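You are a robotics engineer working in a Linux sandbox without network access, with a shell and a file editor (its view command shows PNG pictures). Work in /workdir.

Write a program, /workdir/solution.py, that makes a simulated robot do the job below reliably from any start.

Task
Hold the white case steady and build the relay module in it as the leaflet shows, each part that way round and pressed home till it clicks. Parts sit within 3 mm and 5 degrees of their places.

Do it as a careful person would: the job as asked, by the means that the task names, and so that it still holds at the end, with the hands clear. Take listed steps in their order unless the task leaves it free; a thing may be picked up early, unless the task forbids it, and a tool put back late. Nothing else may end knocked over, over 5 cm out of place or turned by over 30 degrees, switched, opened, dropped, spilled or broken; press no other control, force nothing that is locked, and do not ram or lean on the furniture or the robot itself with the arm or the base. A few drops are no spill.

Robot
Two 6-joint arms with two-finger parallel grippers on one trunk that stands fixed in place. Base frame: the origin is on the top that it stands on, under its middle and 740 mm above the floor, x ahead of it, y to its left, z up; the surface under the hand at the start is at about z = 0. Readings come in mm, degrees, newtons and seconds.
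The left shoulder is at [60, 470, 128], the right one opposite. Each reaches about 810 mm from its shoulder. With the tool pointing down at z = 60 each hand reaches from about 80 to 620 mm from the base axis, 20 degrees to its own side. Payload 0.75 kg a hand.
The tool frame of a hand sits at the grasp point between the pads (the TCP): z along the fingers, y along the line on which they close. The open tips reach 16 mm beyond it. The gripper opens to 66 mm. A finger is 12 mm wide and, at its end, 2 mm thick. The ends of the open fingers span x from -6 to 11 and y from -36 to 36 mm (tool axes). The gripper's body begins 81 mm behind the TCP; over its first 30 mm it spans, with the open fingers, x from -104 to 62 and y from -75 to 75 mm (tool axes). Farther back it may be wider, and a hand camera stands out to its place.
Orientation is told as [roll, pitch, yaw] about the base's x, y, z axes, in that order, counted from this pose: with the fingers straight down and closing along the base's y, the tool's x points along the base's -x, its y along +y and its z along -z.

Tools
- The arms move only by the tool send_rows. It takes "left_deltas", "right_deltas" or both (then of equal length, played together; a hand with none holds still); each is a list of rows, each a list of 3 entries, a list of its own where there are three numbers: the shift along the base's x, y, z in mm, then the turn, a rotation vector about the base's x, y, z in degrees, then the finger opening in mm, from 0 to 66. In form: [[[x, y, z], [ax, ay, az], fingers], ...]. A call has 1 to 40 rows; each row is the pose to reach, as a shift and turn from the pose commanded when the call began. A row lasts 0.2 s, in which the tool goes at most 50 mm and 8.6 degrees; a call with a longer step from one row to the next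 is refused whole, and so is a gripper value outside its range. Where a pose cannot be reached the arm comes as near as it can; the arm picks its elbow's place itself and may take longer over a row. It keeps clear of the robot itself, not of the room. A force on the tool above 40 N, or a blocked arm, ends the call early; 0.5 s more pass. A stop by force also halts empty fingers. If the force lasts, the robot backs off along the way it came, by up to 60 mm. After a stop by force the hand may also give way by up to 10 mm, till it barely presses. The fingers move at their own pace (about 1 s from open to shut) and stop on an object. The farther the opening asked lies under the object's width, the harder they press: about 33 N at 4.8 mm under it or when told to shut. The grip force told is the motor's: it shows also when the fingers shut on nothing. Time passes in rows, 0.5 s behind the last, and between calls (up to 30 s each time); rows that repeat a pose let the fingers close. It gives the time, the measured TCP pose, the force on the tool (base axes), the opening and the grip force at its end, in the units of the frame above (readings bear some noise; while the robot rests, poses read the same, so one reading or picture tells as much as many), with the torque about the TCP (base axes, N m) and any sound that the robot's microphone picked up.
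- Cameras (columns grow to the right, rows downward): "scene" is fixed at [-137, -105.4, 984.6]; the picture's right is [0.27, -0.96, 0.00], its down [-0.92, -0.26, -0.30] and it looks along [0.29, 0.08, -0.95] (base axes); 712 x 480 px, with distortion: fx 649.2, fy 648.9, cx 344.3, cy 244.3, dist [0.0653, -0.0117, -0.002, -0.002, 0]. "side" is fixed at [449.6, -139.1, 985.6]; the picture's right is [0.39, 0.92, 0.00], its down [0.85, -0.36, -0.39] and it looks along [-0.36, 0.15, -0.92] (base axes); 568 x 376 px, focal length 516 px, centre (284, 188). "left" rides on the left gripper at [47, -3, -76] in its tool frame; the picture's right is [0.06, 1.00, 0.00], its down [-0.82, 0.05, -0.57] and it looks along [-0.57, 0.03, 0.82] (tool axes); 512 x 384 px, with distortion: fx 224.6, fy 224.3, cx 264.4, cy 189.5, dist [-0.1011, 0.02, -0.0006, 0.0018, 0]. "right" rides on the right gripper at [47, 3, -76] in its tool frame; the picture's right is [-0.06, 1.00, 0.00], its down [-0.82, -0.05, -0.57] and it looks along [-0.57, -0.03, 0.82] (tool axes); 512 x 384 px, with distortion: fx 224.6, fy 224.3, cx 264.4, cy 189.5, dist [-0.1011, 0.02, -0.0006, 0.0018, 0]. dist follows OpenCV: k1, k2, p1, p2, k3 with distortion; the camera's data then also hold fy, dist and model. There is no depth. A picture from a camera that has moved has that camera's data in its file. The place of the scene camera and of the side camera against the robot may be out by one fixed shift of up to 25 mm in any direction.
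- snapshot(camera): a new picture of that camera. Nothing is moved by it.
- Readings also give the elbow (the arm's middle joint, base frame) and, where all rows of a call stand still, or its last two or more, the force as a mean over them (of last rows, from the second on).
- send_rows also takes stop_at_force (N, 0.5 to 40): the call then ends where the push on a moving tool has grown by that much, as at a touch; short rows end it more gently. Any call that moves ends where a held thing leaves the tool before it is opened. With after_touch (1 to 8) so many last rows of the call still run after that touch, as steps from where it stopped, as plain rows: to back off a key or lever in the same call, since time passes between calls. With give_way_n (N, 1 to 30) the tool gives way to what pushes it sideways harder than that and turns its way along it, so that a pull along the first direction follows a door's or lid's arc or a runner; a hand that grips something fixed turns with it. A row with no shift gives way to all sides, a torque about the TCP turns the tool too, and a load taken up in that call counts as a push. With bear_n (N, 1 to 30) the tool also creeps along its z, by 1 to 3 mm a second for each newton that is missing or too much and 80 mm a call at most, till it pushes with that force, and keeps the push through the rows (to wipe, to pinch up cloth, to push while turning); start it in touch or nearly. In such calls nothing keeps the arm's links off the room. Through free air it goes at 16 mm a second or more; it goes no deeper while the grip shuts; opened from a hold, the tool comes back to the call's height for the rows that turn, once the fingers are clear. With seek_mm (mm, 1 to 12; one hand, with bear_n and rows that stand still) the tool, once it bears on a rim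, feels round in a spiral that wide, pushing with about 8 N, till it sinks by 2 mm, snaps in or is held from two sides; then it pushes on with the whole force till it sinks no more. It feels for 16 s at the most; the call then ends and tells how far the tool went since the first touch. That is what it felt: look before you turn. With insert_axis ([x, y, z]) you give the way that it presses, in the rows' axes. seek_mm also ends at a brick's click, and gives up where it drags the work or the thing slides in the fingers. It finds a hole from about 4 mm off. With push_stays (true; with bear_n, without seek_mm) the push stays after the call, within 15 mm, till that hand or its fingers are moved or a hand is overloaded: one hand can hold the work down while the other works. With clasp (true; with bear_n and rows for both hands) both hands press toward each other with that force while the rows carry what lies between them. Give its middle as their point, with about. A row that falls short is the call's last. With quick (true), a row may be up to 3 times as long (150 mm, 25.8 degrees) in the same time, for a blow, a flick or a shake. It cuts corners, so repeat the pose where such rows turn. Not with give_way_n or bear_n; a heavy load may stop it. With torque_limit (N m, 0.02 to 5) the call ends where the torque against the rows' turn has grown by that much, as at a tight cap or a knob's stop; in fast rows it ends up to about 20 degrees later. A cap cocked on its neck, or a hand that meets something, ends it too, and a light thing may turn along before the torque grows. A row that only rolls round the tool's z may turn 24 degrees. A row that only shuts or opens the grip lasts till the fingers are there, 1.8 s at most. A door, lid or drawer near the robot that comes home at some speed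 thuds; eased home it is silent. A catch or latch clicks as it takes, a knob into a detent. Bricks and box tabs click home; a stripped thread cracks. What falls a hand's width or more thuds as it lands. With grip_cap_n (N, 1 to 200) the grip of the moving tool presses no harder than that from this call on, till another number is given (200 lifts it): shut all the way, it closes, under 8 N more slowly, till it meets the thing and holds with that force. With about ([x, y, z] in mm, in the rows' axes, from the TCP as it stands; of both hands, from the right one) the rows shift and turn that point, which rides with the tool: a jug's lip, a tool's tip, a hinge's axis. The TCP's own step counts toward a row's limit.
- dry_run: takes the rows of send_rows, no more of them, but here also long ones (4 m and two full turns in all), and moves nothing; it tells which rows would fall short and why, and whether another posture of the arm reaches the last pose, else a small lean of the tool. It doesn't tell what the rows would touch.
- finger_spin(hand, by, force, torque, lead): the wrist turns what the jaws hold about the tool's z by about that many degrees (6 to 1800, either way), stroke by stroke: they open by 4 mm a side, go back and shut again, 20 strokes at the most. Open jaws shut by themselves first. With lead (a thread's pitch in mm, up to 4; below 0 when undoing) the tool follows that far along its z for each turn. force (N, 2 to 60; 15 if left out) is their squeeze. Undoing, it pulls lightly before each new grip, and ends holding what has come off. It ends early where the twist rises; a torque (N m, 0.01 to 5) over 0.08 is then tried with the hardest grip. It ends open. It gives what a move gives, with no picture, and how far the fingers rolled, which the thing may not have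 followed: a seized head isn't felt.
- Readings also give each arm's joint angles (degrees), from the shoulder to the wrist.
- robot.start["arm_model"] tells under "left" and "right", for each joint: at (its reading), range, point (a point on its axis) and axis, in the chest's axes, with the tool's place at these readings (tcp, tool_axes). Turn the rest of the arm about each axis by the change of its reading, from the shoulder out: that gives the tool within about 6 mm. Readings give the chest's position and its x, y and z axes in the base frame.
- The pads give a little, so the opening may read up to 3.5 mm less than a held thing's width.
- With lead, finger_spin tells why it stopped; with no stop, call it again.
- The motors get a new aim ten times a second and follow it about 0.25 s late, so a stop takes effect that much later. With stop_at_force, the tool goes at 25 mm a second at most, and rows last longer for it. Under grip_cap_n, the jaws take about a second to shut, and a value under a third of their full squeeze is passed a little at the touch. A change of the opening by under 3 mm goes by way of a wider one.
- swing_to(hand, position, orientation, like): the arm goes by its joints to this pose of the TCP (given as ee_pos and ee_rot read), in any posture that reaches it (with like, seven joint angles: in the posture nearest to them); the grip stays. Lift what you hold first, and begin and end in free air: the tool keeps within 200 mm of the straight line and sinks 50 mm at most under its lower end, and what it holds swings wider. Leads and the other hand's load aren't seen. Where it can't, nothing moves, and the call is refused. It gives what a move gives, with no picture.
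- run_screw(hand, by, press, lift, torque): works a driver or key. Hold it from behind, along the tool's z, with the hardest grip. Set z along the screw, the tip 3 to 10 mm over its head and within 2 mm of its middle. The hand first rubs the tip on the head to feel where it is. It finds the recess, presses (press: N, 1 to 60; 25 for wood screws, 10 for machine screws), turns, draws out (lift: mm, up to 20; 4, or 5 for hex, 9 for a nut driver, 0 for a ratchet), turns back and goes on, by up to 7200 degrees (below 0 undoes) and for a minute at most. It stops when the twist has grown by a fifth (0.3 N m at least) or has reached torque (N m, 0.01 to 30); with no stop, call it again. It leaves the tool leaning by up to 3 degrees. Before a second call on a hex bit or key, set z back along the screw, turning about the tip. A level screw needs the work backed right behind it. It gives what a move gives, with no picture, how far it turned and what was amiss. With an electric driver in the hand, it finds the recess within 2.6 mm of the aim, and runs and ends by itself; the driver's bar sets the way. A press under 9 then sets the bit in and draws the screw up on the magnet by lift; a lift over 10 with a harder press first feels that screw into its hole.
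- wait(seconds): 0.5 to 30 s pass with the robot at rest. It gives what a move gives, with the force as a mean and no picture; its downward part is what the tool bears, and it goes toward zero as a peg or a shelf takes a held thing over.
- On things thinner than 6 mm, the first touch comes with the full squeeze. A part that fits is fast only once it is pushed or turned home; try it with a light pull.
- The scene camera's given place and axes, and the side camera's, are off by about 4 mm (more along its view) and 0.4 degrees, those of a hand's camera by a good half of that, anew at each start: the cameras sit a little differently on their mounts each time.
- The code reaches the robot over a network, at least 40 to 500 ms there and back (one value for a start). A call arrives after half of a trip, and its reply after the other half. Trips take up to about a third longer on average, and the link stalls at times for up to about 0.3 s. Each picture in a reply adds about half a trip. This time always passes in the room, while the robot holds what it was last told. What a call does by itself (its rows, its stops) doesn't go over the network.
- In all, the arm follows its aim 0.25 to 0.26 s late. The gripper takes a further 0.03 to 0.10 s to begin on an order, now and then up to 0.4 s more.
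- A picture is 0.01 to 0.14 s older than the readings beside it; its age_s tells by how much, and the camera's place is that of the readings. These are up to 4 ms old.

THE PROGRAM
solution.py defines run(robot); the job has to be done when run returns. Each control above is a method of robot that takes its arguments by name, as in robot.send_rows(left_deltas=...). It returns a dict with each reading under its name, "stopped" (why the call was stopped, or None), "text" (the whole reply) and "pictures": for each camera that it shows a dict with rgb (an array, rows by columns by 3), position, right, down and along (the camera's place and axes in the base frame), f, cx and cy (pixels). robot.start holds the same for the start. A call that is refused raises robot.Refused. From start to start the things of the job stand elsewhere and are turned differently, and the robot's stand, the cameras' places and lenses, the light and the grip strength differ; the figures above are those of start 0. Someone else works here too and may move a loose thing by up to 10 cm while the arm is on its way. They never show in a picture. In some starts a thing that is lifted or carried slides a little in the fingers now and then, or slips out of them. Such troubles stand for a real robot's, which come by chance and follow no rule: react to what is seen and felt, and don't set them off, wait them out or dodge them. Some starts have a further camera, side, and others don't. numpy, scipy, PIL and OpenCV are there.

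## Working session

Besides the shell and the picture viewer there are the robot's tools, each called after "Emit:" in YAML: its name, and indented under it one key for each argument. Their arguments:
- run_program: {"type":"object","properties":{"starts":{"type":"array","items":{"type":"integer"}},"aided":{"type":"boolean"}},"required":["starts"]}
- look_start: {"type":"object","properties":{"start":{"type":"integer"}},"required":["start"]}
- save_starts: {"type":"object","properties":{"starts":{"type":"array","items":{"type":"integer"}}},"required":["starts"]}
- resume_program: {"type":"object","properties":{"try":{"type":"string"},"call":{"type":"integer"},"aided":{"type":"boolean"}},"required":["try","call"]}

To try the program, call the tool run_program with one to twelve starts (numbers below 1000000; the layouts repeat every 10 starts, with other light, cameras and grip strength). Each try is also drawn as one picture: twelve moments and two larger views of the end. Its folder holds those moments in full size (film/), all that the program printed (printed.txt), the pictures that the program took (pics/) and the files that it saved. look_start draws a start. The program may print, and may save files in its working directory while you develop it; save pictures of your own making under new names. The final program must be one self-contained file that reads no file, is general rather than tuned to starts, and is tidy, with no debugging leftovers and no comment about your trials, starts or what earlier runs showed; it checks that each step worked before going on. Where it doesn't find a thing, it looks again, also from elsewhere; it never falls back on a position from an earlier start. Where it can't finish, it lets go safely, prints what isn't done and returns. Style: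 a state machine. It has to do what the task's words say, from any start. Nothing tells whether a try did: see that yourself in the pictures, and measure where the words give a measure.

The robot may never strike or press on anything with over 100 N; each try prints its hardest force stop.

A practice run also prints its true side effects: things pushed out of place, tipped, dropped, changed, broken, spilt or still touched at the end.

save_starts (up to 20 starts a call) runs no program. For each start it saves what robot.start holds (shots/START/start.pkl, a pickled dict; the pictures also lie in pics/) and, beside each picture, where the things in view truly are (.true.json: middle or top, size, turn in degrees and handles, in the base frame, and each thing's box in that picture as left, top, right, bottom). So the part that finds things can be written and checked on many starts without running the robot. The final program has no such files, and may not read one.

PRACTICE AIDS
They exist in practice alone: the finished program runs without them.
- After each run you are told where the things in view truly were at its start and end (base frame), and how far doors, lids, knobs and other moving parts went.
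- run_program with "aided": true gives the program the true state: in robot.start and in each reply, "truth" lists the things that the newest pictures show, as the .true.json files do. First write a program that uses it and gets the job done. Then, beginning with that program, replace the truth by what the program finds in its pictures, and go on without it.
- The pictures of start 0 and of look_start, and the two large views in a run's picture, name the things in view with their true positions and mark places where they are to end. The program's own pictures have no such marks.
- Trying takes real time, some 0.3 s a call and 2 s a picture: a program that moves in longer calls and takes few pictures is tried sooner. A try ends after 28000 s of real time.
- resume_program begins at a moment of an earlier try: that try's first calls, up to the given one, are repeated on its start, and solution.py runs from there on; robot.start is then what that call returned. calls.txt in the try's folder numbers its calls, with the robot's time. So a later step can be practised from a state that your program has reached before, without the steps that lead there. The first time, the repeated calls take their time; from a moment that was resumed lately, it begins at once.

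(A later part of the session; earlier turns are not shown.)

```bash
cd /workdir; ls; wc -l src/*.py
```

```text
dev
old
pics
runs
shots
solution.py
src
start0
v
    78 src/a_geom.py
   107 src/b_solid.py
   198 src/d_view.py
   138 src/d_wsearch.py
   235 src/e_kin.py
   240 src/f_arm.py
   149 src/g_things.py
   106 src/g_world.py
   288 src/h_job.py
   199 src/i_plan.py
   201 src/j_work.py
   213 src/k_job.py
  2152 total
```

```bash
cd /workdir; cat src/k_job.py
```

```text
# ----------------------------------------------------------------------------
# The job, as a state machine.
# ----------------------------------------------------------------------------

State = Enum('State', 'SURVEY FIND CHOOSE MAKE_ROOM RELAY SET_DOWN HOLD PICK ALIGN PRESS RELEASE RECOVER FINISH END')
TRIES_A_STEP = 10


class Job(Worker):
    """Each state is a method that does its work, checks it, and returns the next state."""

    def __init__(self, robot):
        super().__init__(robot)
        self.state, self.step, self.plan, self.target = State.SURVEY, STEPS[0], Plan(), None
        self.done, self.pressed_again = {}, []
        self.tries = self.misfits = self.rearranged = self.clicks_before = 0
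        self.trouble = None

    def run(self):
        while self.state is not State.END:
            try:
                self.state = getattr(self, 'on_' + self.state.name.lower())()
            except Trouble as trouble:
                print(f'{self.state.name}: {trouble}')
                self.tries, self.trouble = self.tries + 1, trouble
                self.state = State.END if self.tries > TRIES_A_STEP + 4 else State.RECOVER
        undone = [step.name for step in STEPS if step.name not in self.done]
        undone += ['a part that came loose again'] * self.is_any_loose()
        print('Not done: ' + ', '.join(undone) if undone else 'The module is built.')

    @property
    def part(self):
        return self.plan.take.thing

    def has_clicked(self):
        return self.link.clicks > self.clicks_before

    def is_any_loose(self):
        return self.link.clicks - self.link.pops < len(self.done)

    def next_step(self):
        """The leaflet's next step; but where a latch has let go, an earlier one to press home again."""
        done = [step for step in STEPS if step.name in self.done]
        if self.is_any_loose() and not any(map(self.load, self.arms.values())):
            stack = [step for step in done[::-1] if not step.is_sideways]
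            open_to_press = stack[:1] + ([step for step in done[::-1] if step.is_sideways] if 'hood' in self.done else stack)
            for step in open_to_press:
                if step.name not in self.pressed_again:
                    return step
        return next((step for step in STEPS if step.name not in self.done), None)

    def parts_for(self, step):
        """The parts that would do for a step."""
        part = self.done.get(step.name) or self.load(self.arms[step.hand]) or self.things.get(step.name)
        spare = [plug for plug in self.plugs if plug not in self.done.values()]
        return [part] if part else [plug for plug in spare if plug.host] or spare

    def clear_hands(self):
        for arm in sorted(self.arms.values(), key=lambda arm: arm is self.holder):
            if arm is self.holder:
                self.free_case()
            self.rest(arm)

    def on_survey(self):
        for arm in self.arms.values():
            self.rest(arm)
            self.calibrate(arm)
        self.find_leaflet(self.overviews())
        return State.FIND

    def on_find(self):
        """Finds whatever has no known place."""
        self.clear_hands()
        views = self.overviews()
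        for kind in dict.fromkeys(thing.kind for thing in self.lost()):
            self.find([thing for thing in self.lost() if thing.kind == kind], views)
        board, rails = self.things['board'], self.things['rails']
        if rails.place is None:
            rails.put(None, above(board.pose(), -board.floor))
        return State.CHOOSE

    def on_choose(self):
        if self.tries > TRIES_A_STEP:
            return State.FINISH
        if self.lost():
            return State.FIND
        step = self.step = self.next_step()
        if step is None:
            return State.FINISH
        if self.berth is None:
            self.berth = self.case.pose().copy()
        parts = self.parts_for(step)
        self.plan = self.best_plan(step, parts)
        if any(self.load(arm) and (arm.hand != step.hand or self.misfits > 2 or self.plan.score < ENOUGH / 3)
               for arm in self.arms.values()):
            return State.SET_DOWN
        if self.plan.score < ENOUGH and self.rearranged < 3 and not isinstance(parts[0].host, Arm):
            self.rearranged += 1
            room = self.room_for([step])
            if room < ENOUGH:
                alike = [other for other in STEPS if other.kind == step.kind and other.name not in self.done]
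                self.target = self.roomier_place(alike or [step]) or self.roomier_place([step])
                if self.target:
                    return State.MAKE_ROOM
            if not parts[0].host and room > 2 * self.plan.score:
                self.target = self.handier_place(step, parts[0], self.plan.score)
                if self.target:
                    return State.RELAY
        if not self.plan.take:
            raise Trouble(f'there is no room to put the {step.name} in')
        return State.HOLD

    def on_make_room(self):
        place, hold = self.target
        self.clear_hands()
        self.hold_case(hold)
        self.slide_case(place)
        return State.CHOOSE

    def on_relay(self):
        place, take = self.target
        self.clear_hands()
        self.pick(take)
        self.lay(take.thing, place)
        return State.CHOOSE

    def on_set_down(self):
        """Lays a part that is badly held on the table, to take it afresh."""
        self.clear_hands()
        for part in filter(None, map(self.load, self.arms.values())):
            self.lay(part, self.spare_place(part))
        self.misfits = 0
        return State.CHOOSE

    def on_hold(self):
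        if self.plan.hold is not self.hold:
            self.clear_hands()
            self.hold_case(self.plan.hold)
        return State.PICK

    def on_pick(self):
        step, part = self.step, self.part
        self.clicks_before = self.link.clicks
        if part.host is self.case:
            self.pressed_again.append(step.name)
            self.grasp(self.plan.take)
            part.put(self.arms[step.hand], inverse(self.arms[step.hand].pose) @ part.pose(self.arms[step.hand]))
            return State.PRESS
        if not isinstance(part.host, Arm):
            if step.hides_case:
                self.preview(step, self.plan.take.grasp)
            self.pick(self.plan.take)
        return State.ALIGN

    def on_align(self):
        self.line_up(self.step, self.part)
        return State.PRESS

    def on_press(self):
        step, part = self.step, self.part
        (self.press_sideways if step.is_sideways else self.press_down)(step, part, self.has_clicked)
        if not (self.has_clicked() or step.name in self.done):
            self.misfits += 1
            raise Trouble(f'the {part.name} did not click home')
        return State.RELEASE

    def on_release(self):
        step, part, arm = self.step, self.part, self.part.host
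        part.put(self.case, step.home)
        self.done[step.name] = part
        self.tries = self.misfits = self.rearranged = 0
        self.spurned = []
        if not self.is_any_loose():
            self.pressed_again = []
        self.let_go(arm, GRIPS[step.kind])
        self.check_seat(arm, step, part)
        return State.CHOOSE

    def on_recover(self):
        """Takes stock after a trouble: what is still held, and what has to be looked for."""
        self.link.call('wait', seconds=1)
        for arm in self.arms.values():
            part = self.load(arm)
            if part and arm.gap < GRIPS[part.kind].width / 2:
                if self.is_near_home(self.step, part, 3):
                    part.put(self.case, self.step.short_of_home(self.offset(self.step, part)[0]))
                else:
                    part.fall()
            elif part and self.done.get(self.step.name) is part:
                return State.RELEASE
        for arm in self.arms.values():
            if arm is not self.holder:
                self.retreat(arm, self.step)
        if self.plan.take and self.tries > 1 and not isinstance(self.trouble, (Missing, Moved)):
            self.spurned += [self.plan.take.grasp, self.plan.hold.grasp]
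        if self.hold and (self.spurned or self.hold.thing is not self.case or not self.hold.grip.is_met_by(self.holder.gap)):
            self.clear_hands()
        if isinstance(self.trouble, Missing):
            thing = self.trouble.thing
            (thing.root() if self.tries % 2 or thing.host is self.case else thing).astray = True
        if self.case.astray and not self.done:
            self.berth = None
        return State.CHOOSE

    def on_finish(self):
        if any(map(self.load, self.arms.values())):
            return State.SET_DOWN
        self.clear_hands()
        return State.END


def run(robot):
    Job(robot).run()
```

```bash
cd /workdir; cat src/j_work.py
```

```text
# ----------------------------------------------------------------------------
# The handwork: taking hold, lining up, pressing home and letting go.
# ----------------------------------------------------------------------------


def squared(place, planned):
    """A place in the hand, as the pads correct it: centred between them, and flat on both."""
    x, _, z, _, pitch, _ = to_twist(inverse(PAD) @ place @ inverse(planned) @ PAD)
    return PAD @ shift(x, 0, z) @ turn(y=pitch) @ inverse(PAD) @ planned


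class Worker(Planner):
    def sight(self, arm, thing, pose):
        """Looks from a pose at a thing that the hand is about to touch, and makes sure that it still lies there."""
        root, planned = thing.root(), thing.pose()
        self.go(arm, pose, OPEN)
        self.spot(self.look(arm), root)
        if norm(step_between(planned, thing.pose())) > 15:
            raise Moved(root)

    def grasp(self, option):
        """Shuts the fingers on a thing, by sight."""
        arm, thing, grip, grasp = self.arms[option.hand], option.thing, option.grip, option.grasp
        self.sight(arm, thing, viewpoint(thing.pose() @ grasp))
        height = thing.shape.high[2] - grip.tips_z + 7
        arm.slide(above(thing.pose(arm) @ grasp, height), grip.opening)
        view = self.look(arm)
        self.track(view, thing.root(), NEAR)
        if thing.host:
            self.track(view, thing, STEADY)
        arm.settle(above(thing.pose(arm) @ grasp, height), 1.5, tries=2)
        arm.slide(above(thing.pose(arm) @ grasp, 1.0), speed=8)
        arm.settle(thing.pose(arm) @ grasp, 0.8, tries=3)
        arm.check(arm.grip(0))
        if not grip.is_met_by(arm.gap):
            self.let_go(arm, grip)
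            raise Missing(thing)

    def let_go(self, arm, grip):
        arm.relax()
        arm.grip(grip.opening)
        arm.rise(STANDOFF)

    def pin(self, option):
        """Presses the shut fingertips on the hood."""
        arm, hood = self.arms[option.hand], option.thing
        self.sight(arm, hood, self.lookout(arm, hood.pose()[:2, 3]))
        goal = hood.pose() @ option.grasp
        arm.grip(0)
        self.go(arm, above(goal, 25))
        arm.slide(above(goal, 8))
        arm.settle(above(goal, 6), 1.5, tries=2)
        arm.slide(goal, speed=3, free=False)
        arm.check(arm.aim_at(arm.aim_to_stand(arm.joints, PIN_PRESS * DOWN), speed=5, rest=1, free=False))
        if norm(step_between(arm.pose @ PAD, goal @ PAD)[:3]) > 12:
            raise Missing(self.case)

    def hold_case(self, hold):
        (self.grasp if hold.thing is self.case else self.pin)(hold)
        self.hold = hold

    def free_case(self):
        hold, self.hold = self.hold, None
        if hold:
            self.let_go(self.arms[hold.hand], hold.grip)

    def slide_case(self, place):
        """Draws the held case over the table."""
        arm, grasp = self.arms[self.hold.hand], inverse(self.case.pose()) @ self.holder.pose
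        goal = place @ grasp
        arm.slide(goal, speed=4, free=False)
        for _ in range(3):
            arm.aim_at(stepped(arm.aim, 0.7 * step_between(arm.pose, goal) * [1, 1, 0, 0, 0, 1]), speed=3, rest=1, free=False)
        reached = arm.pose @ inverse(grasp)
        self.case.put(None, upright(*reached[:2, 3], 0, yaw_of(reached)))
        self.free_case()
        self.spot(self.look(arm), self.case)

    def pick(self, take):
        arm, part = self.arms[take.hand], take.thing
        self.grasp(take)
        part.put(arm, squared(inverse(arm.pose) @ part.pose(arm), inverse(take.grasp)))
        arm.slide(above(arm.pose, 12), speed=5)
        self.leave(arm, STANDOFF - 12)
        self.watch(self.look(arm), part, JUST_TAKEN)

    def lay(self, part, place):
        """Sets a held part down on the table."""
        arm = part.host
        self.go(arm, above(place @ inverse(part.place), STANDOFF))
        self.watch(self.look(arm), part)
        arm.slide(above(place @ inverse(part.place), 8))
        arm.settle(above(place @ inverse(part.place), 8), 1.5, tries=2)
        arm.slide(above(place @ inverse(part.place), -3), speed=3, free=False)
        part.put(None, place)
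        part.floor = 0.0
        self.let_go(arm, GRIPS[part.kind])

    def aligned(self, step, part, gap):
        """The tool's pose with the held part so far short of its home."""
        return above(self.case.pose(part.host), -0.6 * step.is_sideways) @ step.short_of_home(gap) @ inverse(part.place)

    def offset(self, step, part):
        """Where the held part is from its home: along the way in, across it, and turned."""
        error = step_between(step.home, inverse(self.case.pose(part.host)) @ part.pose())
        along = error[:3] @ step.axis
        return -along, error[:3] - along * step.axis, error[3:]

    def push_axis(self, step):
        return self.case.pose(self.arms[step.hand])[:3, :3] @ step.axis

    def preview(self, step, grasp):
        """Sights the case with the empty hand, from where it will hold a part that hides it."""
        arm, before = self.arms[step.hand], step.short_of_home(step.depth + 3) @ grasp
        self.go(arm, above(self.case.pose() @ before, 40), OPEN)
        self.spot(self.look(arm), self.case)
        arm.slide(above(self.case.pose(arm) @ before, 12))
        self.track(self.look(arm), self.case, NEAR)

    def keep_in_sight(self, step, part):
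        """Follows the held part, and the case as far as the part leaves it in sight."""
        view = self.look(part.host)
        self.watch(view, part)
        if not step.hides_case:
            return self.track(view, self.case, STEADY)
        found = self.measure(view, self.case, STEADY)
        if found.count > 60 and found.support > GOOD_FIT:
            self.note(view, self.case, found, charted=False)

    def line_up(self, step, part):
        arm = part.host
        self.go(arm, above(self.aligned(step, part, step.depth + 8), 35))
        view = self.look(arm)
        self.watch(view, part)
        if not step.hides_case:
            self.spot(view, self.case)
        arm.slide(self.aligned(step, part, step.depth + 8), speed=10)
        for tolerance in (0.7, 0.7, 0.7, 0.9, 1.2, 1.6):
            self.keep_in_sight(step, part)
            gap, across, turned = self.offset(step, part)
            if gap < step.depth + 4.5 and norm(across) < tolerance and norm(turned) < 1.5 * tolerance:
                return
            arm.settle(self.aligned(step, part, step.depth + 3), 0.5, self.push_axis(step), tries=3)
        raise Trouble(f'the {part.name} would not line up')

    def press_down(self, step, part, has_clicked):
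        """Presses a part that is lined up; where it sits on a rim, the hand feels round for the way in."""
        arm, axis = part.host, self.push_axis(step)
        if self.offset(step, part)[0] > 3:
            arm.slide(self.aligned(step, part, 1.0), speed=3, free=False)
        for force in (7, 14, 22):
            if has_clicked() or (force > 7 and self.offset(step, part)[0] > step.depth - 2):
                break
            arm.check(arm.aim_at(arm.aim_to_push(self.aligned(step, part, 0), force * axis), speed=4, rest=1, free=False))
        if not has_clicked():
            arm.play([arm.aim] * 3, free=False, bear_n=18, seek_mm=4, insert_axis=axis.tolist())

    def press_sideways(self, step, part, has_clicked):
        """Pushes a plug in, ever harder, while the other hand pins the case down and pushes back."""
        arm, holder = part.host, self.holder
        stand, first = holder.joints, self.case.pose(arm)
        if self.offset(step, part)[0] > 6:
            arm.slide(self.aligned(step, part, 5.0), speed=3, free=False)
        for push in PLUG_PUSHES:
            self.keep_in_sight(step, part)
            gap, across, turned = self.offset(step, part)
            if has_clicked() or norm(across) > 4 or norm(turned) > 6 or norm(step_between(first, self.case.pose(arm))) > 10:
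                break
            force = push * (self.push_axis(step) + 0.1 * DOWN)
            self.link.ramp({arm: arm.aim_to_push(self.aligned(step, part, max(gap - 2, 0)), force),
                            holder: holder.aim_to_stand(stand, self.pin_force(step, push))})
        self.link.ramp({arm: arm.aim_to_stand(arm.joints, 0 * DOWN),
                        holder: holder.aim_to_stand(holder.joints, PIN_PRESS * DOWN)}, speed=8)

    def check_seat(self, arm, step, part):
        """Looks whether a part that was let go sits in its place; if not, it counts as loose."""
        view = self.look(arm)
        self.track(view, self.case, NEAR)
        found = self.measure(view, part, CLOSE)
        error = step_between(self.case.pose(arm) @ step.home, found.seen)
        if found.support > GOOD_FIT and (norm(error[:3]) > 3 or norm(error[3:]) > 5):
            print(f'the {part.name} does not seem to sit right')

    def is_near_home(self, step, part, margin):
        if self.case.place is None or part.kind != step.kind:
            return False
        gap, across, _ = self.offset(step, part)
        return -margin < gap < step.depth + margin / 2 and norm(across) < margin

    def retreat(self, arm, step):
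        """Takes a hand away from whatever it touches; a part that has not gone home is drawn out again."""
        part = self.load(arm)
        arm.relax()
        if not part:
            arm.grip(min(arm.gap + 14, OPEN))
        elif self.is_near_home(step, part, 25):
            axis = (part.pose() @ inverse(step.home))[:3, :3] @ step.axis
            goal = shift(*axis * -(step.depth + 8)) @ arm.pose
            arm.slide(goal, speed=4, free=False)
            arm.settle(goal, 2.0, tries=3)
        self.leave(arm, min(STANDOFF, 130 - arm.pose[2, 3]))
```

```bash
cd /workdir; cat src/i_plan.py; cat src/h_job.py
```

```text
# ----------------------------------------------------------------------------
# Planning: the grasps and holds that leave both arms most room.
# ----------------------------------------------------------------------------

STANDOFF = 50.0
PLUG_PUSHES = (7, 12, 16, 21)
PIN_PRESS, PIN_SHARE = 24.0, 0.4
ROOMY, ENOUGH = 16.0, 5.0
CASE_SHIFTS = [(0, 0)] + [(r * np.cos(a), r * np.sin(a)) for r in (22, 40) for a in np.radians([0, -30, 30, -60, 60, -90, 90, 180])]
CASE_TURNS = (0, -10, 10, -19, 19)
SPARE_SPOTS = [(x, y) for x in (90, 140, 40, 190, 290) for y in (-130, -180, -230, -280, 130, 180, 230)]


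def viewpoint(grasp):
    """Where the hand first looks at what it is going to grasp."""
    return above(grasp @ shift(z=-45), 18)


def way_in(grasp):
    return [grasp, above(grasp, STANDOFF), viewpoint(grasp)]


@dataclass
class Option:
    """One way for a hand to take a part or to hold the case."""
    score: float
    hand: str
    grip: Grip
    grasp: np.ndarray
    thing: Thing
    balls: np.ndarray    # the room that the arm takes meanwhile


@dataclass
class Plan:
    score: float = 0.0
    take: Option = None
    hold: Option = None


def best_first(options):
    return sorted(options, key=lambda option: -option.score)


def paired(takes, holds):
    """The take and the hold that leave most room, also between the two arms."""
    best, takes = Plan(), best_first(takes)[:24]
    for hold in best_first(holds):
        for take in itertools.takewhile(lambda take: take.score * hold.score / ROOMY > best.score, takes):
            gap = min(1.5 * (ball_gaps(take.balls, hold.balls).min() + 2 - ARM_GAP), ROOMY)
            best = best_first([best, Plan(take.score * hold.score * gap / ROOMY ** 2, take, hold)])[0]
    return best


@contextmanager
def supposing(thing, place):
    """Lets a thing lie elsewhere, in thought."""
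    real = thing.host, thing.place
    thing.host, thing.place = None, place
    try:
        yield
    finally:
        thing.host, thing.place = real


class Planner(Bench):
    def __init__(self, robot):
        super().__init__(robot)
        self.spurned = []

    def weigh(self, hand, grip, thing, choices, shared=None, force=None):
        """Scores choices of (grasp, cost, poses that it needs) by their least gap; fingers need less than the rest.

        The first so many poses are shared with the other arm; a force is made in the first one.
        """
        solved = [(*choice, postures) for choice in choices if len(postures := postures_for(hand, choice[2])) == len(choice[2])]
        if not solved:
            return []
        grasps, costs, poses, postures = map(np.array, zip(*solved))
        room, finger = Room(hand, HAND_BALLS, self.boxes([thing])), np.r_[TIP_BALLS, ROOT_BALLS]
        fingers = np.r_[both_fingers(finger, grip.width), both_fingers(finger, grip.opening)]
        balls, weights = placed(poses, fingers), np.where(fingers[:, 2] > -20, 8, 3)
        gaps = np.minimum(box_gaps(balls, room.boxes), ball_gaps(balls, room.balls) - 3) * weights
        slack = np.minimum(np.abs(postures[..., 4]) - 8, np.minimum(postures - JOINT_LOW, JOINT_HIGH - postures).min(axis=2) - 3)
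        clear = room.clearance(postures.reshape(-1, 6)).reshape(slack.shape)
        scores = np.min([gaps.min(axis=2), 2.5 * slack, clear], axis=(0, 2)).clip(0, ROOMY)
        scores *= 1 - costs - 0.012 * np.maximum(60 - postures[:, 0, 2], 0)
        options = []
        for score, grasp, joints in zip(scores, grasps, postures):
            if score > 0:
                aims = [] if force is None else [joints[0] + bend(hand, joints[0], force)]
                taken = arm_balls(hand, [*joints[:shared], *aims], hand_balls(grip.opening)).reshape(-1, 4)
                taken = taken[np.linalg.norm(taken[:, :2] - self.case.pose()[:2, 3], axis=1) < 280]
                score *= 0.4 ** sum(np.allclose(grasp, other) for other in self.spurned)
                options.append(Option(score, hand, grip, grasp, thing, taken))
        return best_first(options)

    def takes(self, step, part=None):
        """Ways to bring a part home."""
        grip, case = GRIPS[step.kind], self.case.pose()
        before = case @ step.short_of_home(step.depth + 8)
        in_hand = part is not None and isinstance(part.host, Arm)
        choices = [(grasp, cost, [case @ step.home @ grasp, before @ grasp, above(before @ grasp, 35)]
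                    + (way_in(part.pose() @ grasp) if part and not in_hand else []))
                   for grasp, cost in ([(inverse(part.place), 0)] if in_hand else grip.grasps())]
        force = PLUG_PUSHES[-2] * case[:3, :3] @ step.axis if step.is_sideways else None
        return self.weigh(step.hand, grip, part, choices, force=force)

    def ear_holds(self, hand, *places):
        grip = GRIPS[hand + ' ear']
        choices = [(grasp, cost / 3, [pose for place in places for pose in way_in(place @ grasp)]) for grasp, cost in grip.grasps()]
        return self.weigh(hand, grip, self.case, choices, 1)

    def pins(self, step):
        """Ways to press the case on the table by its hood, about in line with a plug's push."""
        hood, options = self.things['hood'], []
        place, force = self.case.pose() @ shift(z=HOOD_Z), self.pin_force(step, PLUG_PUSHES[-2])
        for grip in PINS:
            lever = abs(grip.middle[0] - step.home[0, 3])
            if lever < 65 and grip.middle[1] * step.axis[1] > 0:
                choices = [(grasp, cost + 0.004 * lever, [place @ grasp, above(place @ grasp, STANDOFF)])
                           for grasp, cost in grip.grasps()]
                options += self.weigh(OTHER[step.hand], grip, hood, choices, 1, force)
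        return best_first(options)

    def pin_force(self, step, push):
        return PIN_PRESS * DOWN - PIN_SHARE * push * self.case.pose()[:3, :3] @ step.axis

    def holds(self, step):
        return self.pins(step) if step.is_sideways else self.ear_holds(OTHER[step.hand], self.case.pose())

    def best_plan(self, step, parts):
        """The best plan for a step; the present hold is kept where it will do."""
        takes = [take for part in parts for take in self.takes(step, part)]
        if self.hold and self.hold.thing is self.case and self.hold.hand != step.hand and not step.is_sideways:
            plan = paired(takes, [self.hold])
            if plan.score > 0.6 * self.hold.score:
                return plan
        return paired(takes, self.holds(step)) if takes else Plan()

    def is_clear(self, thing, margin):
        """Whether a thing, with what sits in it, keeps a margin from all else."""
        own = [other for other in self.known() if other.root() is thing]
        balls = np.concatenate([placed(other.pose() @ inverse(other.place), other.balls()) for other in own])
        fixed = np.r_[POST_BALLS, BASE_BALLS]
        return min(box_gaps(balls, BASE_PLATES + self.boxes(own)).min(), ball_gaps(balls, fixed).min()) > margin

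    def room_for(self, steps, floor=0.0):
        """The least score that the case's place allows the steps; it stops counting at a floor."""
        least = ROOMY
        for step in steps:
            takes = self.takes(step) if least > floor else []
            least = min(least, paired(takes, self.holds(step)).score if takes and takes[0].score > floor else 0)
        return least

    def roomier_place(self, steps):
        """A place for the case near its first one where the steps have more room, and a hold to slide it there."""
        here, best, most = self.case.pose(), None, max(1.5 * self.room_for(steps), ENOUGH / 2)
        places = [stepped(self.berth, np.array([x, y, 0, 0, 0, yaw])) for x, y in CASE_SHIFTS for yaw in CASE_TURNS]
        for place in sorted(places, key=lambda place: norm(step_between(here, place) * [1, 1, 1, 1, 1, 1.8])):
            with supposing(self.case, place):
                score = self.room_for(steps, most) if self.is_clear(self.case, 10) else 0
            holds = score > most and best_first(self.ear_holds('left', here, place) + self.ear_holds('right', here, place))
            if holds:
                best, most = (place, holds[0]), 1.2 * score
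            if most > 2 * ENOUGH:
                break
        return best

    def spare_place(self, part):
        """A clear place on the table where the hand can lay what it holds."""
        hand, grasp, grip = part.host.hand, inverse(part.place), GRIPS[part.kind]
        places = [upright(*spot, 0, yaw) for spot in SPARE_SPOTS for yaw in range(0, 360, 30)]
        best, most = None, 0.0
        for place in sorted(places, key=lambda place: norm(step_between(part.pose(), place))):
            with supposing(part, place):
                options = self.is_clear(part, 25) and self.weigh(hand, grip, part, [(grasp, 0, way_in(place @ grasp))])
            if options and options[0].score > most + 1:
                best, most = place, options[0].score
        if best is None:
            raise Trouble(f'there is no room to lay the {part.name} down')
        return best

    def handier_place(self, step, part, score):
        """A place on the table from which a part is easier to bring home, and a way to lay it there."""
        grip, holds, here, best = GRIPS[step.kind], self.holds(step), part.pose(), (1.5 * score, None, None)
        picks = best_first(option for hand in HANDS for option in self.weigh(
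            hand, grip, part, [(grasp, cost, way_in(here @ grasp)) for grasp, cost in grip.grasps()]))
        for spot in sorted(SPARE_SPOTS, key=lambda spot: norm(here[:2, 3] - spot)):
            for yaw in range(0, 360, 45):
                place = upright(*spot, 0, yaw_of(here) + yaw)
                with supposing(part, place):
                    score = paired(self.takes(step, part), holds).score if self.is_clear(part, 25) else 0
                for pick in picks[:6] if score > best[0] else []:
                    if pick.score > best[0] and self.weigh(pick.hand, grip, part, [(pick.grasp, 0, way_in(place @ pick.grasp))]):
                        best = min(score, pick.score), place, pick
            if best[0] > 0.7 * min([pick.score for pick in picks[:1]], default=0):
                break
        return best[2] and best[1:]
# ----------------------------------------------------------------------------
# The bench: what is where, how the arms get about, and how things are found.
# ----------------------------------------------------------------------------

OTHER = {'left': 'right', 'right': 'left'}
REST_POSES = {'left': pointing((230, 290, 230), -45), 'right': pointing((230, -290, 230), 45)}
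LOOKOUT_HEIGHT = 150.0
SCAN = [(x, y) for x in (190, 60, -60, 300) for y in (0, -150, 170, -300, 310)]
TABLE = (150, 0), (260, 420)
WIDE = ([4, 4, 6, 2.5, 2.5, 2], 22)
NEAR = ([3, 3, 3, 1.5, 1.5, 1.5], 14)
STEADY = ([1.5, 1.5, 1.5, 0.2, 0.2, 0.5], 9)
CLOSE = ([1.2, 1.2, 1.2, 0.7, 0.7, 0.7], 7)
JUST_TAKEN = ([0.6, 0.3, 0.8, 0.3, 0.6, 0.3], 6)
HELD_STILL = ([0.15, 0.1, 0.15, 0.1, 0.2, 0.1], 4)
HELD_LOOSE = ([3, 0.2, 5, 0.3, 6, 0.3], 22)
ALL_YAWS = np.arange(0, 360, 12.0)
LOOKALIKES = {'plug': (90, 180, 270), 'orange': (), 'blue': (), 'converter': (), 'fuse': ()}
GOOD_FIT, GOOD_FIND = 0.5, 0.42
SURE_FIND = {'plug': 0.58, 'hood': 0.62, 'tray': 0.5}


class Missing(Trouble):
    """A thing is not where it should be."""

    def __init__(self, thing):
        super().__init__(f'the {thing.name} is not where it was')
        self.thing = thing


class Moved(Trouble):
    """A thing was found near where it should be."""

    def __init__(self, thing):
        super().__init__(f'the {thing.name} has moved')
        self.thing = thing


def above(pose, height):
    return shift(z=height) @ pose


class Bench:
    def __init__(self, robot):
        self.link = Link(robot)
        self.arms = self.link.arms
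        self.chart = Chart(self.arms)
        self.things = {kind: Thing(kind, kind) for kind in ('tray', 'case', 'board', 'hood', 'leaflet', 'rails')}
        self.case, self.tray = self.things['case'], self.things['tray']
        for name, (x, y) in TRAY_PLACES.items():
            self.things[name] = Thing(name, name.split()[0], shift(x, y, 5), self.tray)
        self.plugs = [Thing(f'plug {k + 1}', 'plug') for k in range(4)]
        self.things.update({plug.name: plug for plug in self.plugs})
        self.hold = self.berth = None

    @property
    def holder(self):
        return self.hold and self.arms[self.hold.hand]

    def lost(self):
        return [thing for thing in self.things.values()
                if (thing.place is None or thing.astray) and thing.kind not in ('leaflet', 'rails')]

    def known(self):
        return [thing for thing in self.things.values() if thing.root().place is not None]

    def load(self, arm):
        return next((thing for thing in self.things.values() if thing.host is arm), None)

    def group(self, thing):
        """The shapes of a thing and of all that sits in it, with their places in its frame."""
        return [(thing.shape, np.eye(4))] + [(part.shape, part.place) for part in self.things.values() if part.host is thing]

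    # -- getting about ---------------------------------------------------------

    def load_balls(self, arm):
        return self.load(arm).balls() if self.load(arm) else NO_BALLS

    def boxes(self, without=()):
        return [box for thing in self.known() if thing not in without and not isinstance(thing.host, Arm)
                for box in thing.boxes()]

    def room(self, arm, opening=None):
        other = self.arms[OTHER[arm.hand]]
        others = arm_balls(other.hand, other.joints, np.r_[hand_balls(other.gap), self.load_balls(other)])
        return Room(arm.hand, hand_balls(max(arm.gap, opening or 0)), self.boxes(), others + [0, 0, 0, ARM_GAP],
                    self.load_balls(arm))

    def go(self, arm, pose, opening=None):
        """Takes the hand to a pose in free air."""
        goal, opening = None if pose is None else reachable(arm.hand, pose), None if self.load(arm) else opening
        path = None if goal is None else self.room(arm, opening).route(arm.joints, goal)
        if path is None:
            raise Trouble(f'no free way for the {arm.hand} arm')
        arm.travel(path, opening)

    def rest(self, arm):
        if norm(step_between(arm.pose, REST_POSES[arm.hand])) > 30:
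            self.go(arm, REST_POSES[arm.hand], OPEN)

    def leave(self, arm, height):
        """Takes the hand up; where something is in the way there, to wherever it has more room."""
        room = self.room(arm)
        upward = postures_for(arm.hand, [above(arm.pose, rise) for rise in np.arange(6, height, 6)], arm.joints)
        gaps = room.clearance([arm.joints, *upward])
        if gaps.min() > min(gaps[0], 12) - 2:
            arm.rise(height)
        elif len(path := room.way_out(arm.joints)) > 1:
            arm.follow(spaced(path), speed=10)

    def lookout(self, arm, point, height=LOOKOUT_HEIGHT):
        """A roomy pose, near the arm's posture, from which its camera sees a point on the table."""
        room, best = self.room(arm, None if self.load(arm) else OPEN), (-np.inf, None)
        for yaw, pitch in itertools.product(range(-180, 180, 20), (10, -10, -25)):
            pose = pointing((*point, 10), yaw, pitch) @ shift(15, 0, -height)
            joints = reachable(arm.hand, pose)
            if joints is not None and joints[4] > 20:
                gap = room.clearance(joints)[0]
                score = min(gap, 50) - 0.1 * abs(joints[5]) - 0.03 * norm(joints - arm.joints) + 0.3 * pitch
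                best = max(best, (score if gap > 20 else -np.inf, pose), key=lambda pair: pair[0])
        return best[1]

    # -- looking ---------------------------------------------------------------

    def snapshot(self, camera):
        return View(self.link.call('snapshot', camera=camera)['pictures'][camera])

    def overviews(self):
        """A new view from each fixed camera."""
        views = {camera: self.snapshot(camera) for camera in self.link.fixed_cameras}
        for camera, view in views.items():
            view.eye = Eye(self.chart, camera, view.given)
        return list(views.values())

    def look(self, arm):
        view = self.snapshot(arm.hand)
        view.eye = Eye(self.chart, arm.hand, view.given, arm)
        view.fingers = [(shape, inverse(arm.mount)) for shape in finger_shapes(arm.gap)]
        return view

    def calibrate(self, arm):
        """Finds how the hand's camera sits against the open fingers."""
        view = self.snapshot(arm.hand)
        arm.given_mount = inverse(arm.read_pose) @ view.given
        tips, roots = finger_shapes(arm.gap)
        guess = inverse(arm.given_mount)
        found = fit(view, [(tips, np.eye(4))], guess, [2, 2, 3, 0.25, 0.25, 0.25], [(roots, guess)],
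                    pivot=arm.given_mount, reach=14)
        arm.mount = inverse(found.pose) if found.support > 0.7 else arm.given_mount
        return found.support > 0.7

    def measure(self, view, thing, level, guess=None):
        """Fits a thing near where it is expected."""
        camera, arm, (doubt, reach) = inverse(view.pose), view.eye.arm, level
        others = [(other.shape, camera @ other.pose(arm)) for other in self.known()
                  if thing not in (other, other.host) and other.shape and other.kind != 'leaflet']
        guess = camera @ (thing.pose(arm) if guess is None else guess)
        pivot = inverse(thing.place) @ PAD if isinstance(thing.host, Arm) else None
        found = fit(view, self.group(thing), guess, doubt, others, pivot, camera[:3, 2], reach)
        if reach > 10 and pivot is None:
            found = fit(view, self.group(thing), found.pose, CLOSE[0], others, up=camera[:3, 2], reach=CLOSE[1])
        found.seen = view.pose @ found.pose
        return found

    def colours(self, view):
        if view.colours is None:
            loads = [(load.shape, inverse(view.pose) @ load.pose()) for load in map(self.load, self.arms.values()) if load]
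            balls = [arm_balls(arm.hand, arm.joints, hand_balls(arm.gap))
                     for arm in self.arms.values() if arm is not view.eye.arm]
            view.colours = Colours(view, loads, np.concatenate([POST_BALLS, *balls]))
        return view.colours

    def rate(self, view, thing, guess):
        """Fits a thing near a guess, and tells how well edges and colours bear that out."""
        found = self.measure(view, thing, WIDE, guess)
        pattern = pattern_of(self.group(thing), inverse(found.pose)[:3, 3], -thing.floor, 400)
        found.quality = min(found.support, 1.2) * self.colours(view).scores(pattern, found.pose)[0]
        return found

    def rate_all_ways(self, view, thing, guess):
        """The best fit among the ways round in which a thing looks much alike."""
        found = [self.rate(view, thing, guess)]
        if found[0].quality > 0.2:
            level = upright(*found[0].seen[:2, 3], guess[2, 3], yaw_of(found[0].seen))
            found += [self.rate(view, thing, level @ turn(z=angle)) for angle in LOOKALIKES.get(thing.kind, (180,))]
        return max(found, key=lambda one: one.quality)

    def is_taken(self, thing, pose):
        """Whether another thing is known to lie there."""
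        centre = np.r_[apply(pose, [*thing.shape.middle[:2], 6]), 0.0]
        boxes = [box for other in self.known() if other.root() is not thing and other.kind != 'rails'
                 and not isinstance(other.host, Arm) for box in other.boxes()]
        return box_gaps(centre[None], boxes)[0] < 6

    def search(self, view, thing, middle, reach, yaws=ALL_YAWS, count=3):
        """The likeliest places of a thing that lies on the table, the best first."""
        guesses = candidates(self.colours(view), self.group(thing), shift(z=thing.floor), middle, reach, yaws, count)
        guesses = [(score, pose) for score, pose in guesses if not self.is_taken(thing, pose)]
        rate = self.rate_all_ways if yaws is ALL_YAWS else self.rate
        found = [rate(view, thing, pose) for score, pose in guesses if score > max(0.5, guesses[0][0] - 0.25)]
        return sorted(found, key=lambda one: -one.quality)

    def note(self, view, thing, found, charted=True):
        """Takes a fit for true."""
        arm = view.eye.arm
        if isinstance(thing.host, Arm):
            thing.place = arm.mount @ found.pose
        elif thing.host:
            thing.place = inverse(thing.host.pose(arm)) @ view.pose @ found.pose
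        else:
            sighting = Sighting(view, found.pose)
            if charted:
                self.chart.add(thing, sighting)
            if arm:
                thing.seen[arm] = sighting

    def track(self, view, thing, level):
        """Follows a thing that should be very near where it was last seen."""
        found = self.measure(view, thing, level)
        if found.support < GOOD_FIT and level is not WIDE:
            found = self.measure(view, thing, WIDE)
        if found.support < GOOD_FIT:
            raise Missing(thing)
        self.note(view, thing, found, charted=False)

    def watch(self, view, part, level=HELD_STILL):
        """Follows a held part, which can only slide and tip between the pads."""
        found, slid = self.measure(view, part, level), False
        if found.support < 0.55:
            loose = self.measure(view, part, HELD_LOOSE)
            slid = loose.support > max(found.support + 0.2, GOOD_FIT)
            found = loose if slid else found
        if slid or level is not HELD_STILL:
            self.note(view, part, found)
        return found

    def spot(self, view, thing):
        """Finds a thing again that should lie about where it was."""
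        found = [(self.rate_all_ways if thing.kind == 'plug' else self.rate)(view, thing, thing.pose())]
        if found[0].quality < 0.62:
            found += self.search(view, thing, thing.pose()[:2, 3], 40, yaw_of(thing.pose()) + np.arange(-24, 25, 8), 2)
        best = max(found, key=lambda one: one.quality)
        if best.quality < (0.6 if best.support > 0.65 else 1) * GOOD_FIND:
            raise Missing(thing)
        self.note(view, thing, best)

    def look_round(self, things, point):
        """Looks round a point with the nearer free hand, for things of one kind."""
        for arm in sorted(self.arms.values(), key=lambda arm: (bool(self.load(arm)), norm(shoulder(arm.hand)[:2] - point))):
            pose = self.lookout(arm, point)
            if pose is not None:
                self.go(arm, pose, OPEN)
                view, things = self.look(arm), list(things)
                for found in self.search(view, things[0], point, 130, count=5 + len(things)):
                    if things and found.quality > SURE_FIND.get(things[0].kind, GOOD_FIND) and not self.is_taken(things[0], found.seen):
                        self.note(view, things.pop(0), found)
                return

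    def find(self, things, views):
        """Finds things of one kind by a hand's camera: where the fixed cameras suggest, else all over the table."""
        points = [(0.5, thing.pose()[:2, 3]) for thing in things if thing.place is not None]
        for thing in things:
            thing.put(None, None)
        hints = [(found, view) for view in views for found in self.search(view, things[0], *TABLE, count=3 + len(things))]
        points += [(found.quality, found.seen[:2, 3]) for found, _ in hints] + [(0.25, np.array(spot, float)) for spot in SCAN]
        tried = []
        for point in [point for quality, point in sorted(points, key=lambda pair: -pair[0]) if quality >= 0.25]:
            left = [thing for thing in things if thing.place is None]
            if left and all(norm(point - other) > 35 for other in tried + [t.place[:2, 3] for t in things if t not in left]):
                tried.append(point)
                self.look_round(left, point)
        for thing, view in itertools.product(things, views):
            if thing.place is None:
                raise Trouble(f'the {thing.name} is nowhere to be seen')
            for found in [found for found, source in hints if source is view]:
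                error = step_between(thing.pose(), view.pose @ found.pose)
                if found.quality > GOOD_FIND and norm(error[:2]) < 20 + norm(thing.shape.high) / 2 and norm(error[3:]) < 15:
                    self.chart.confirm(thing, Sighting(view, found.pose))
                    break

    def find_leaflet(self, views):
        leaflet = self.things['leaflet']
        found = [(found, view) for view in views
                 for found in self.search(view, leaflet, (450, 0), (170, 220), np.arange(-132, -47, 6.0))]
        best, view = max(found, key=lambda pair: pair[0].quality, default=(None, None))
        if best and best.quality > GOOD_FIND:
            self.note(view, leaflet, best)
        return leaflet.place is not None
```

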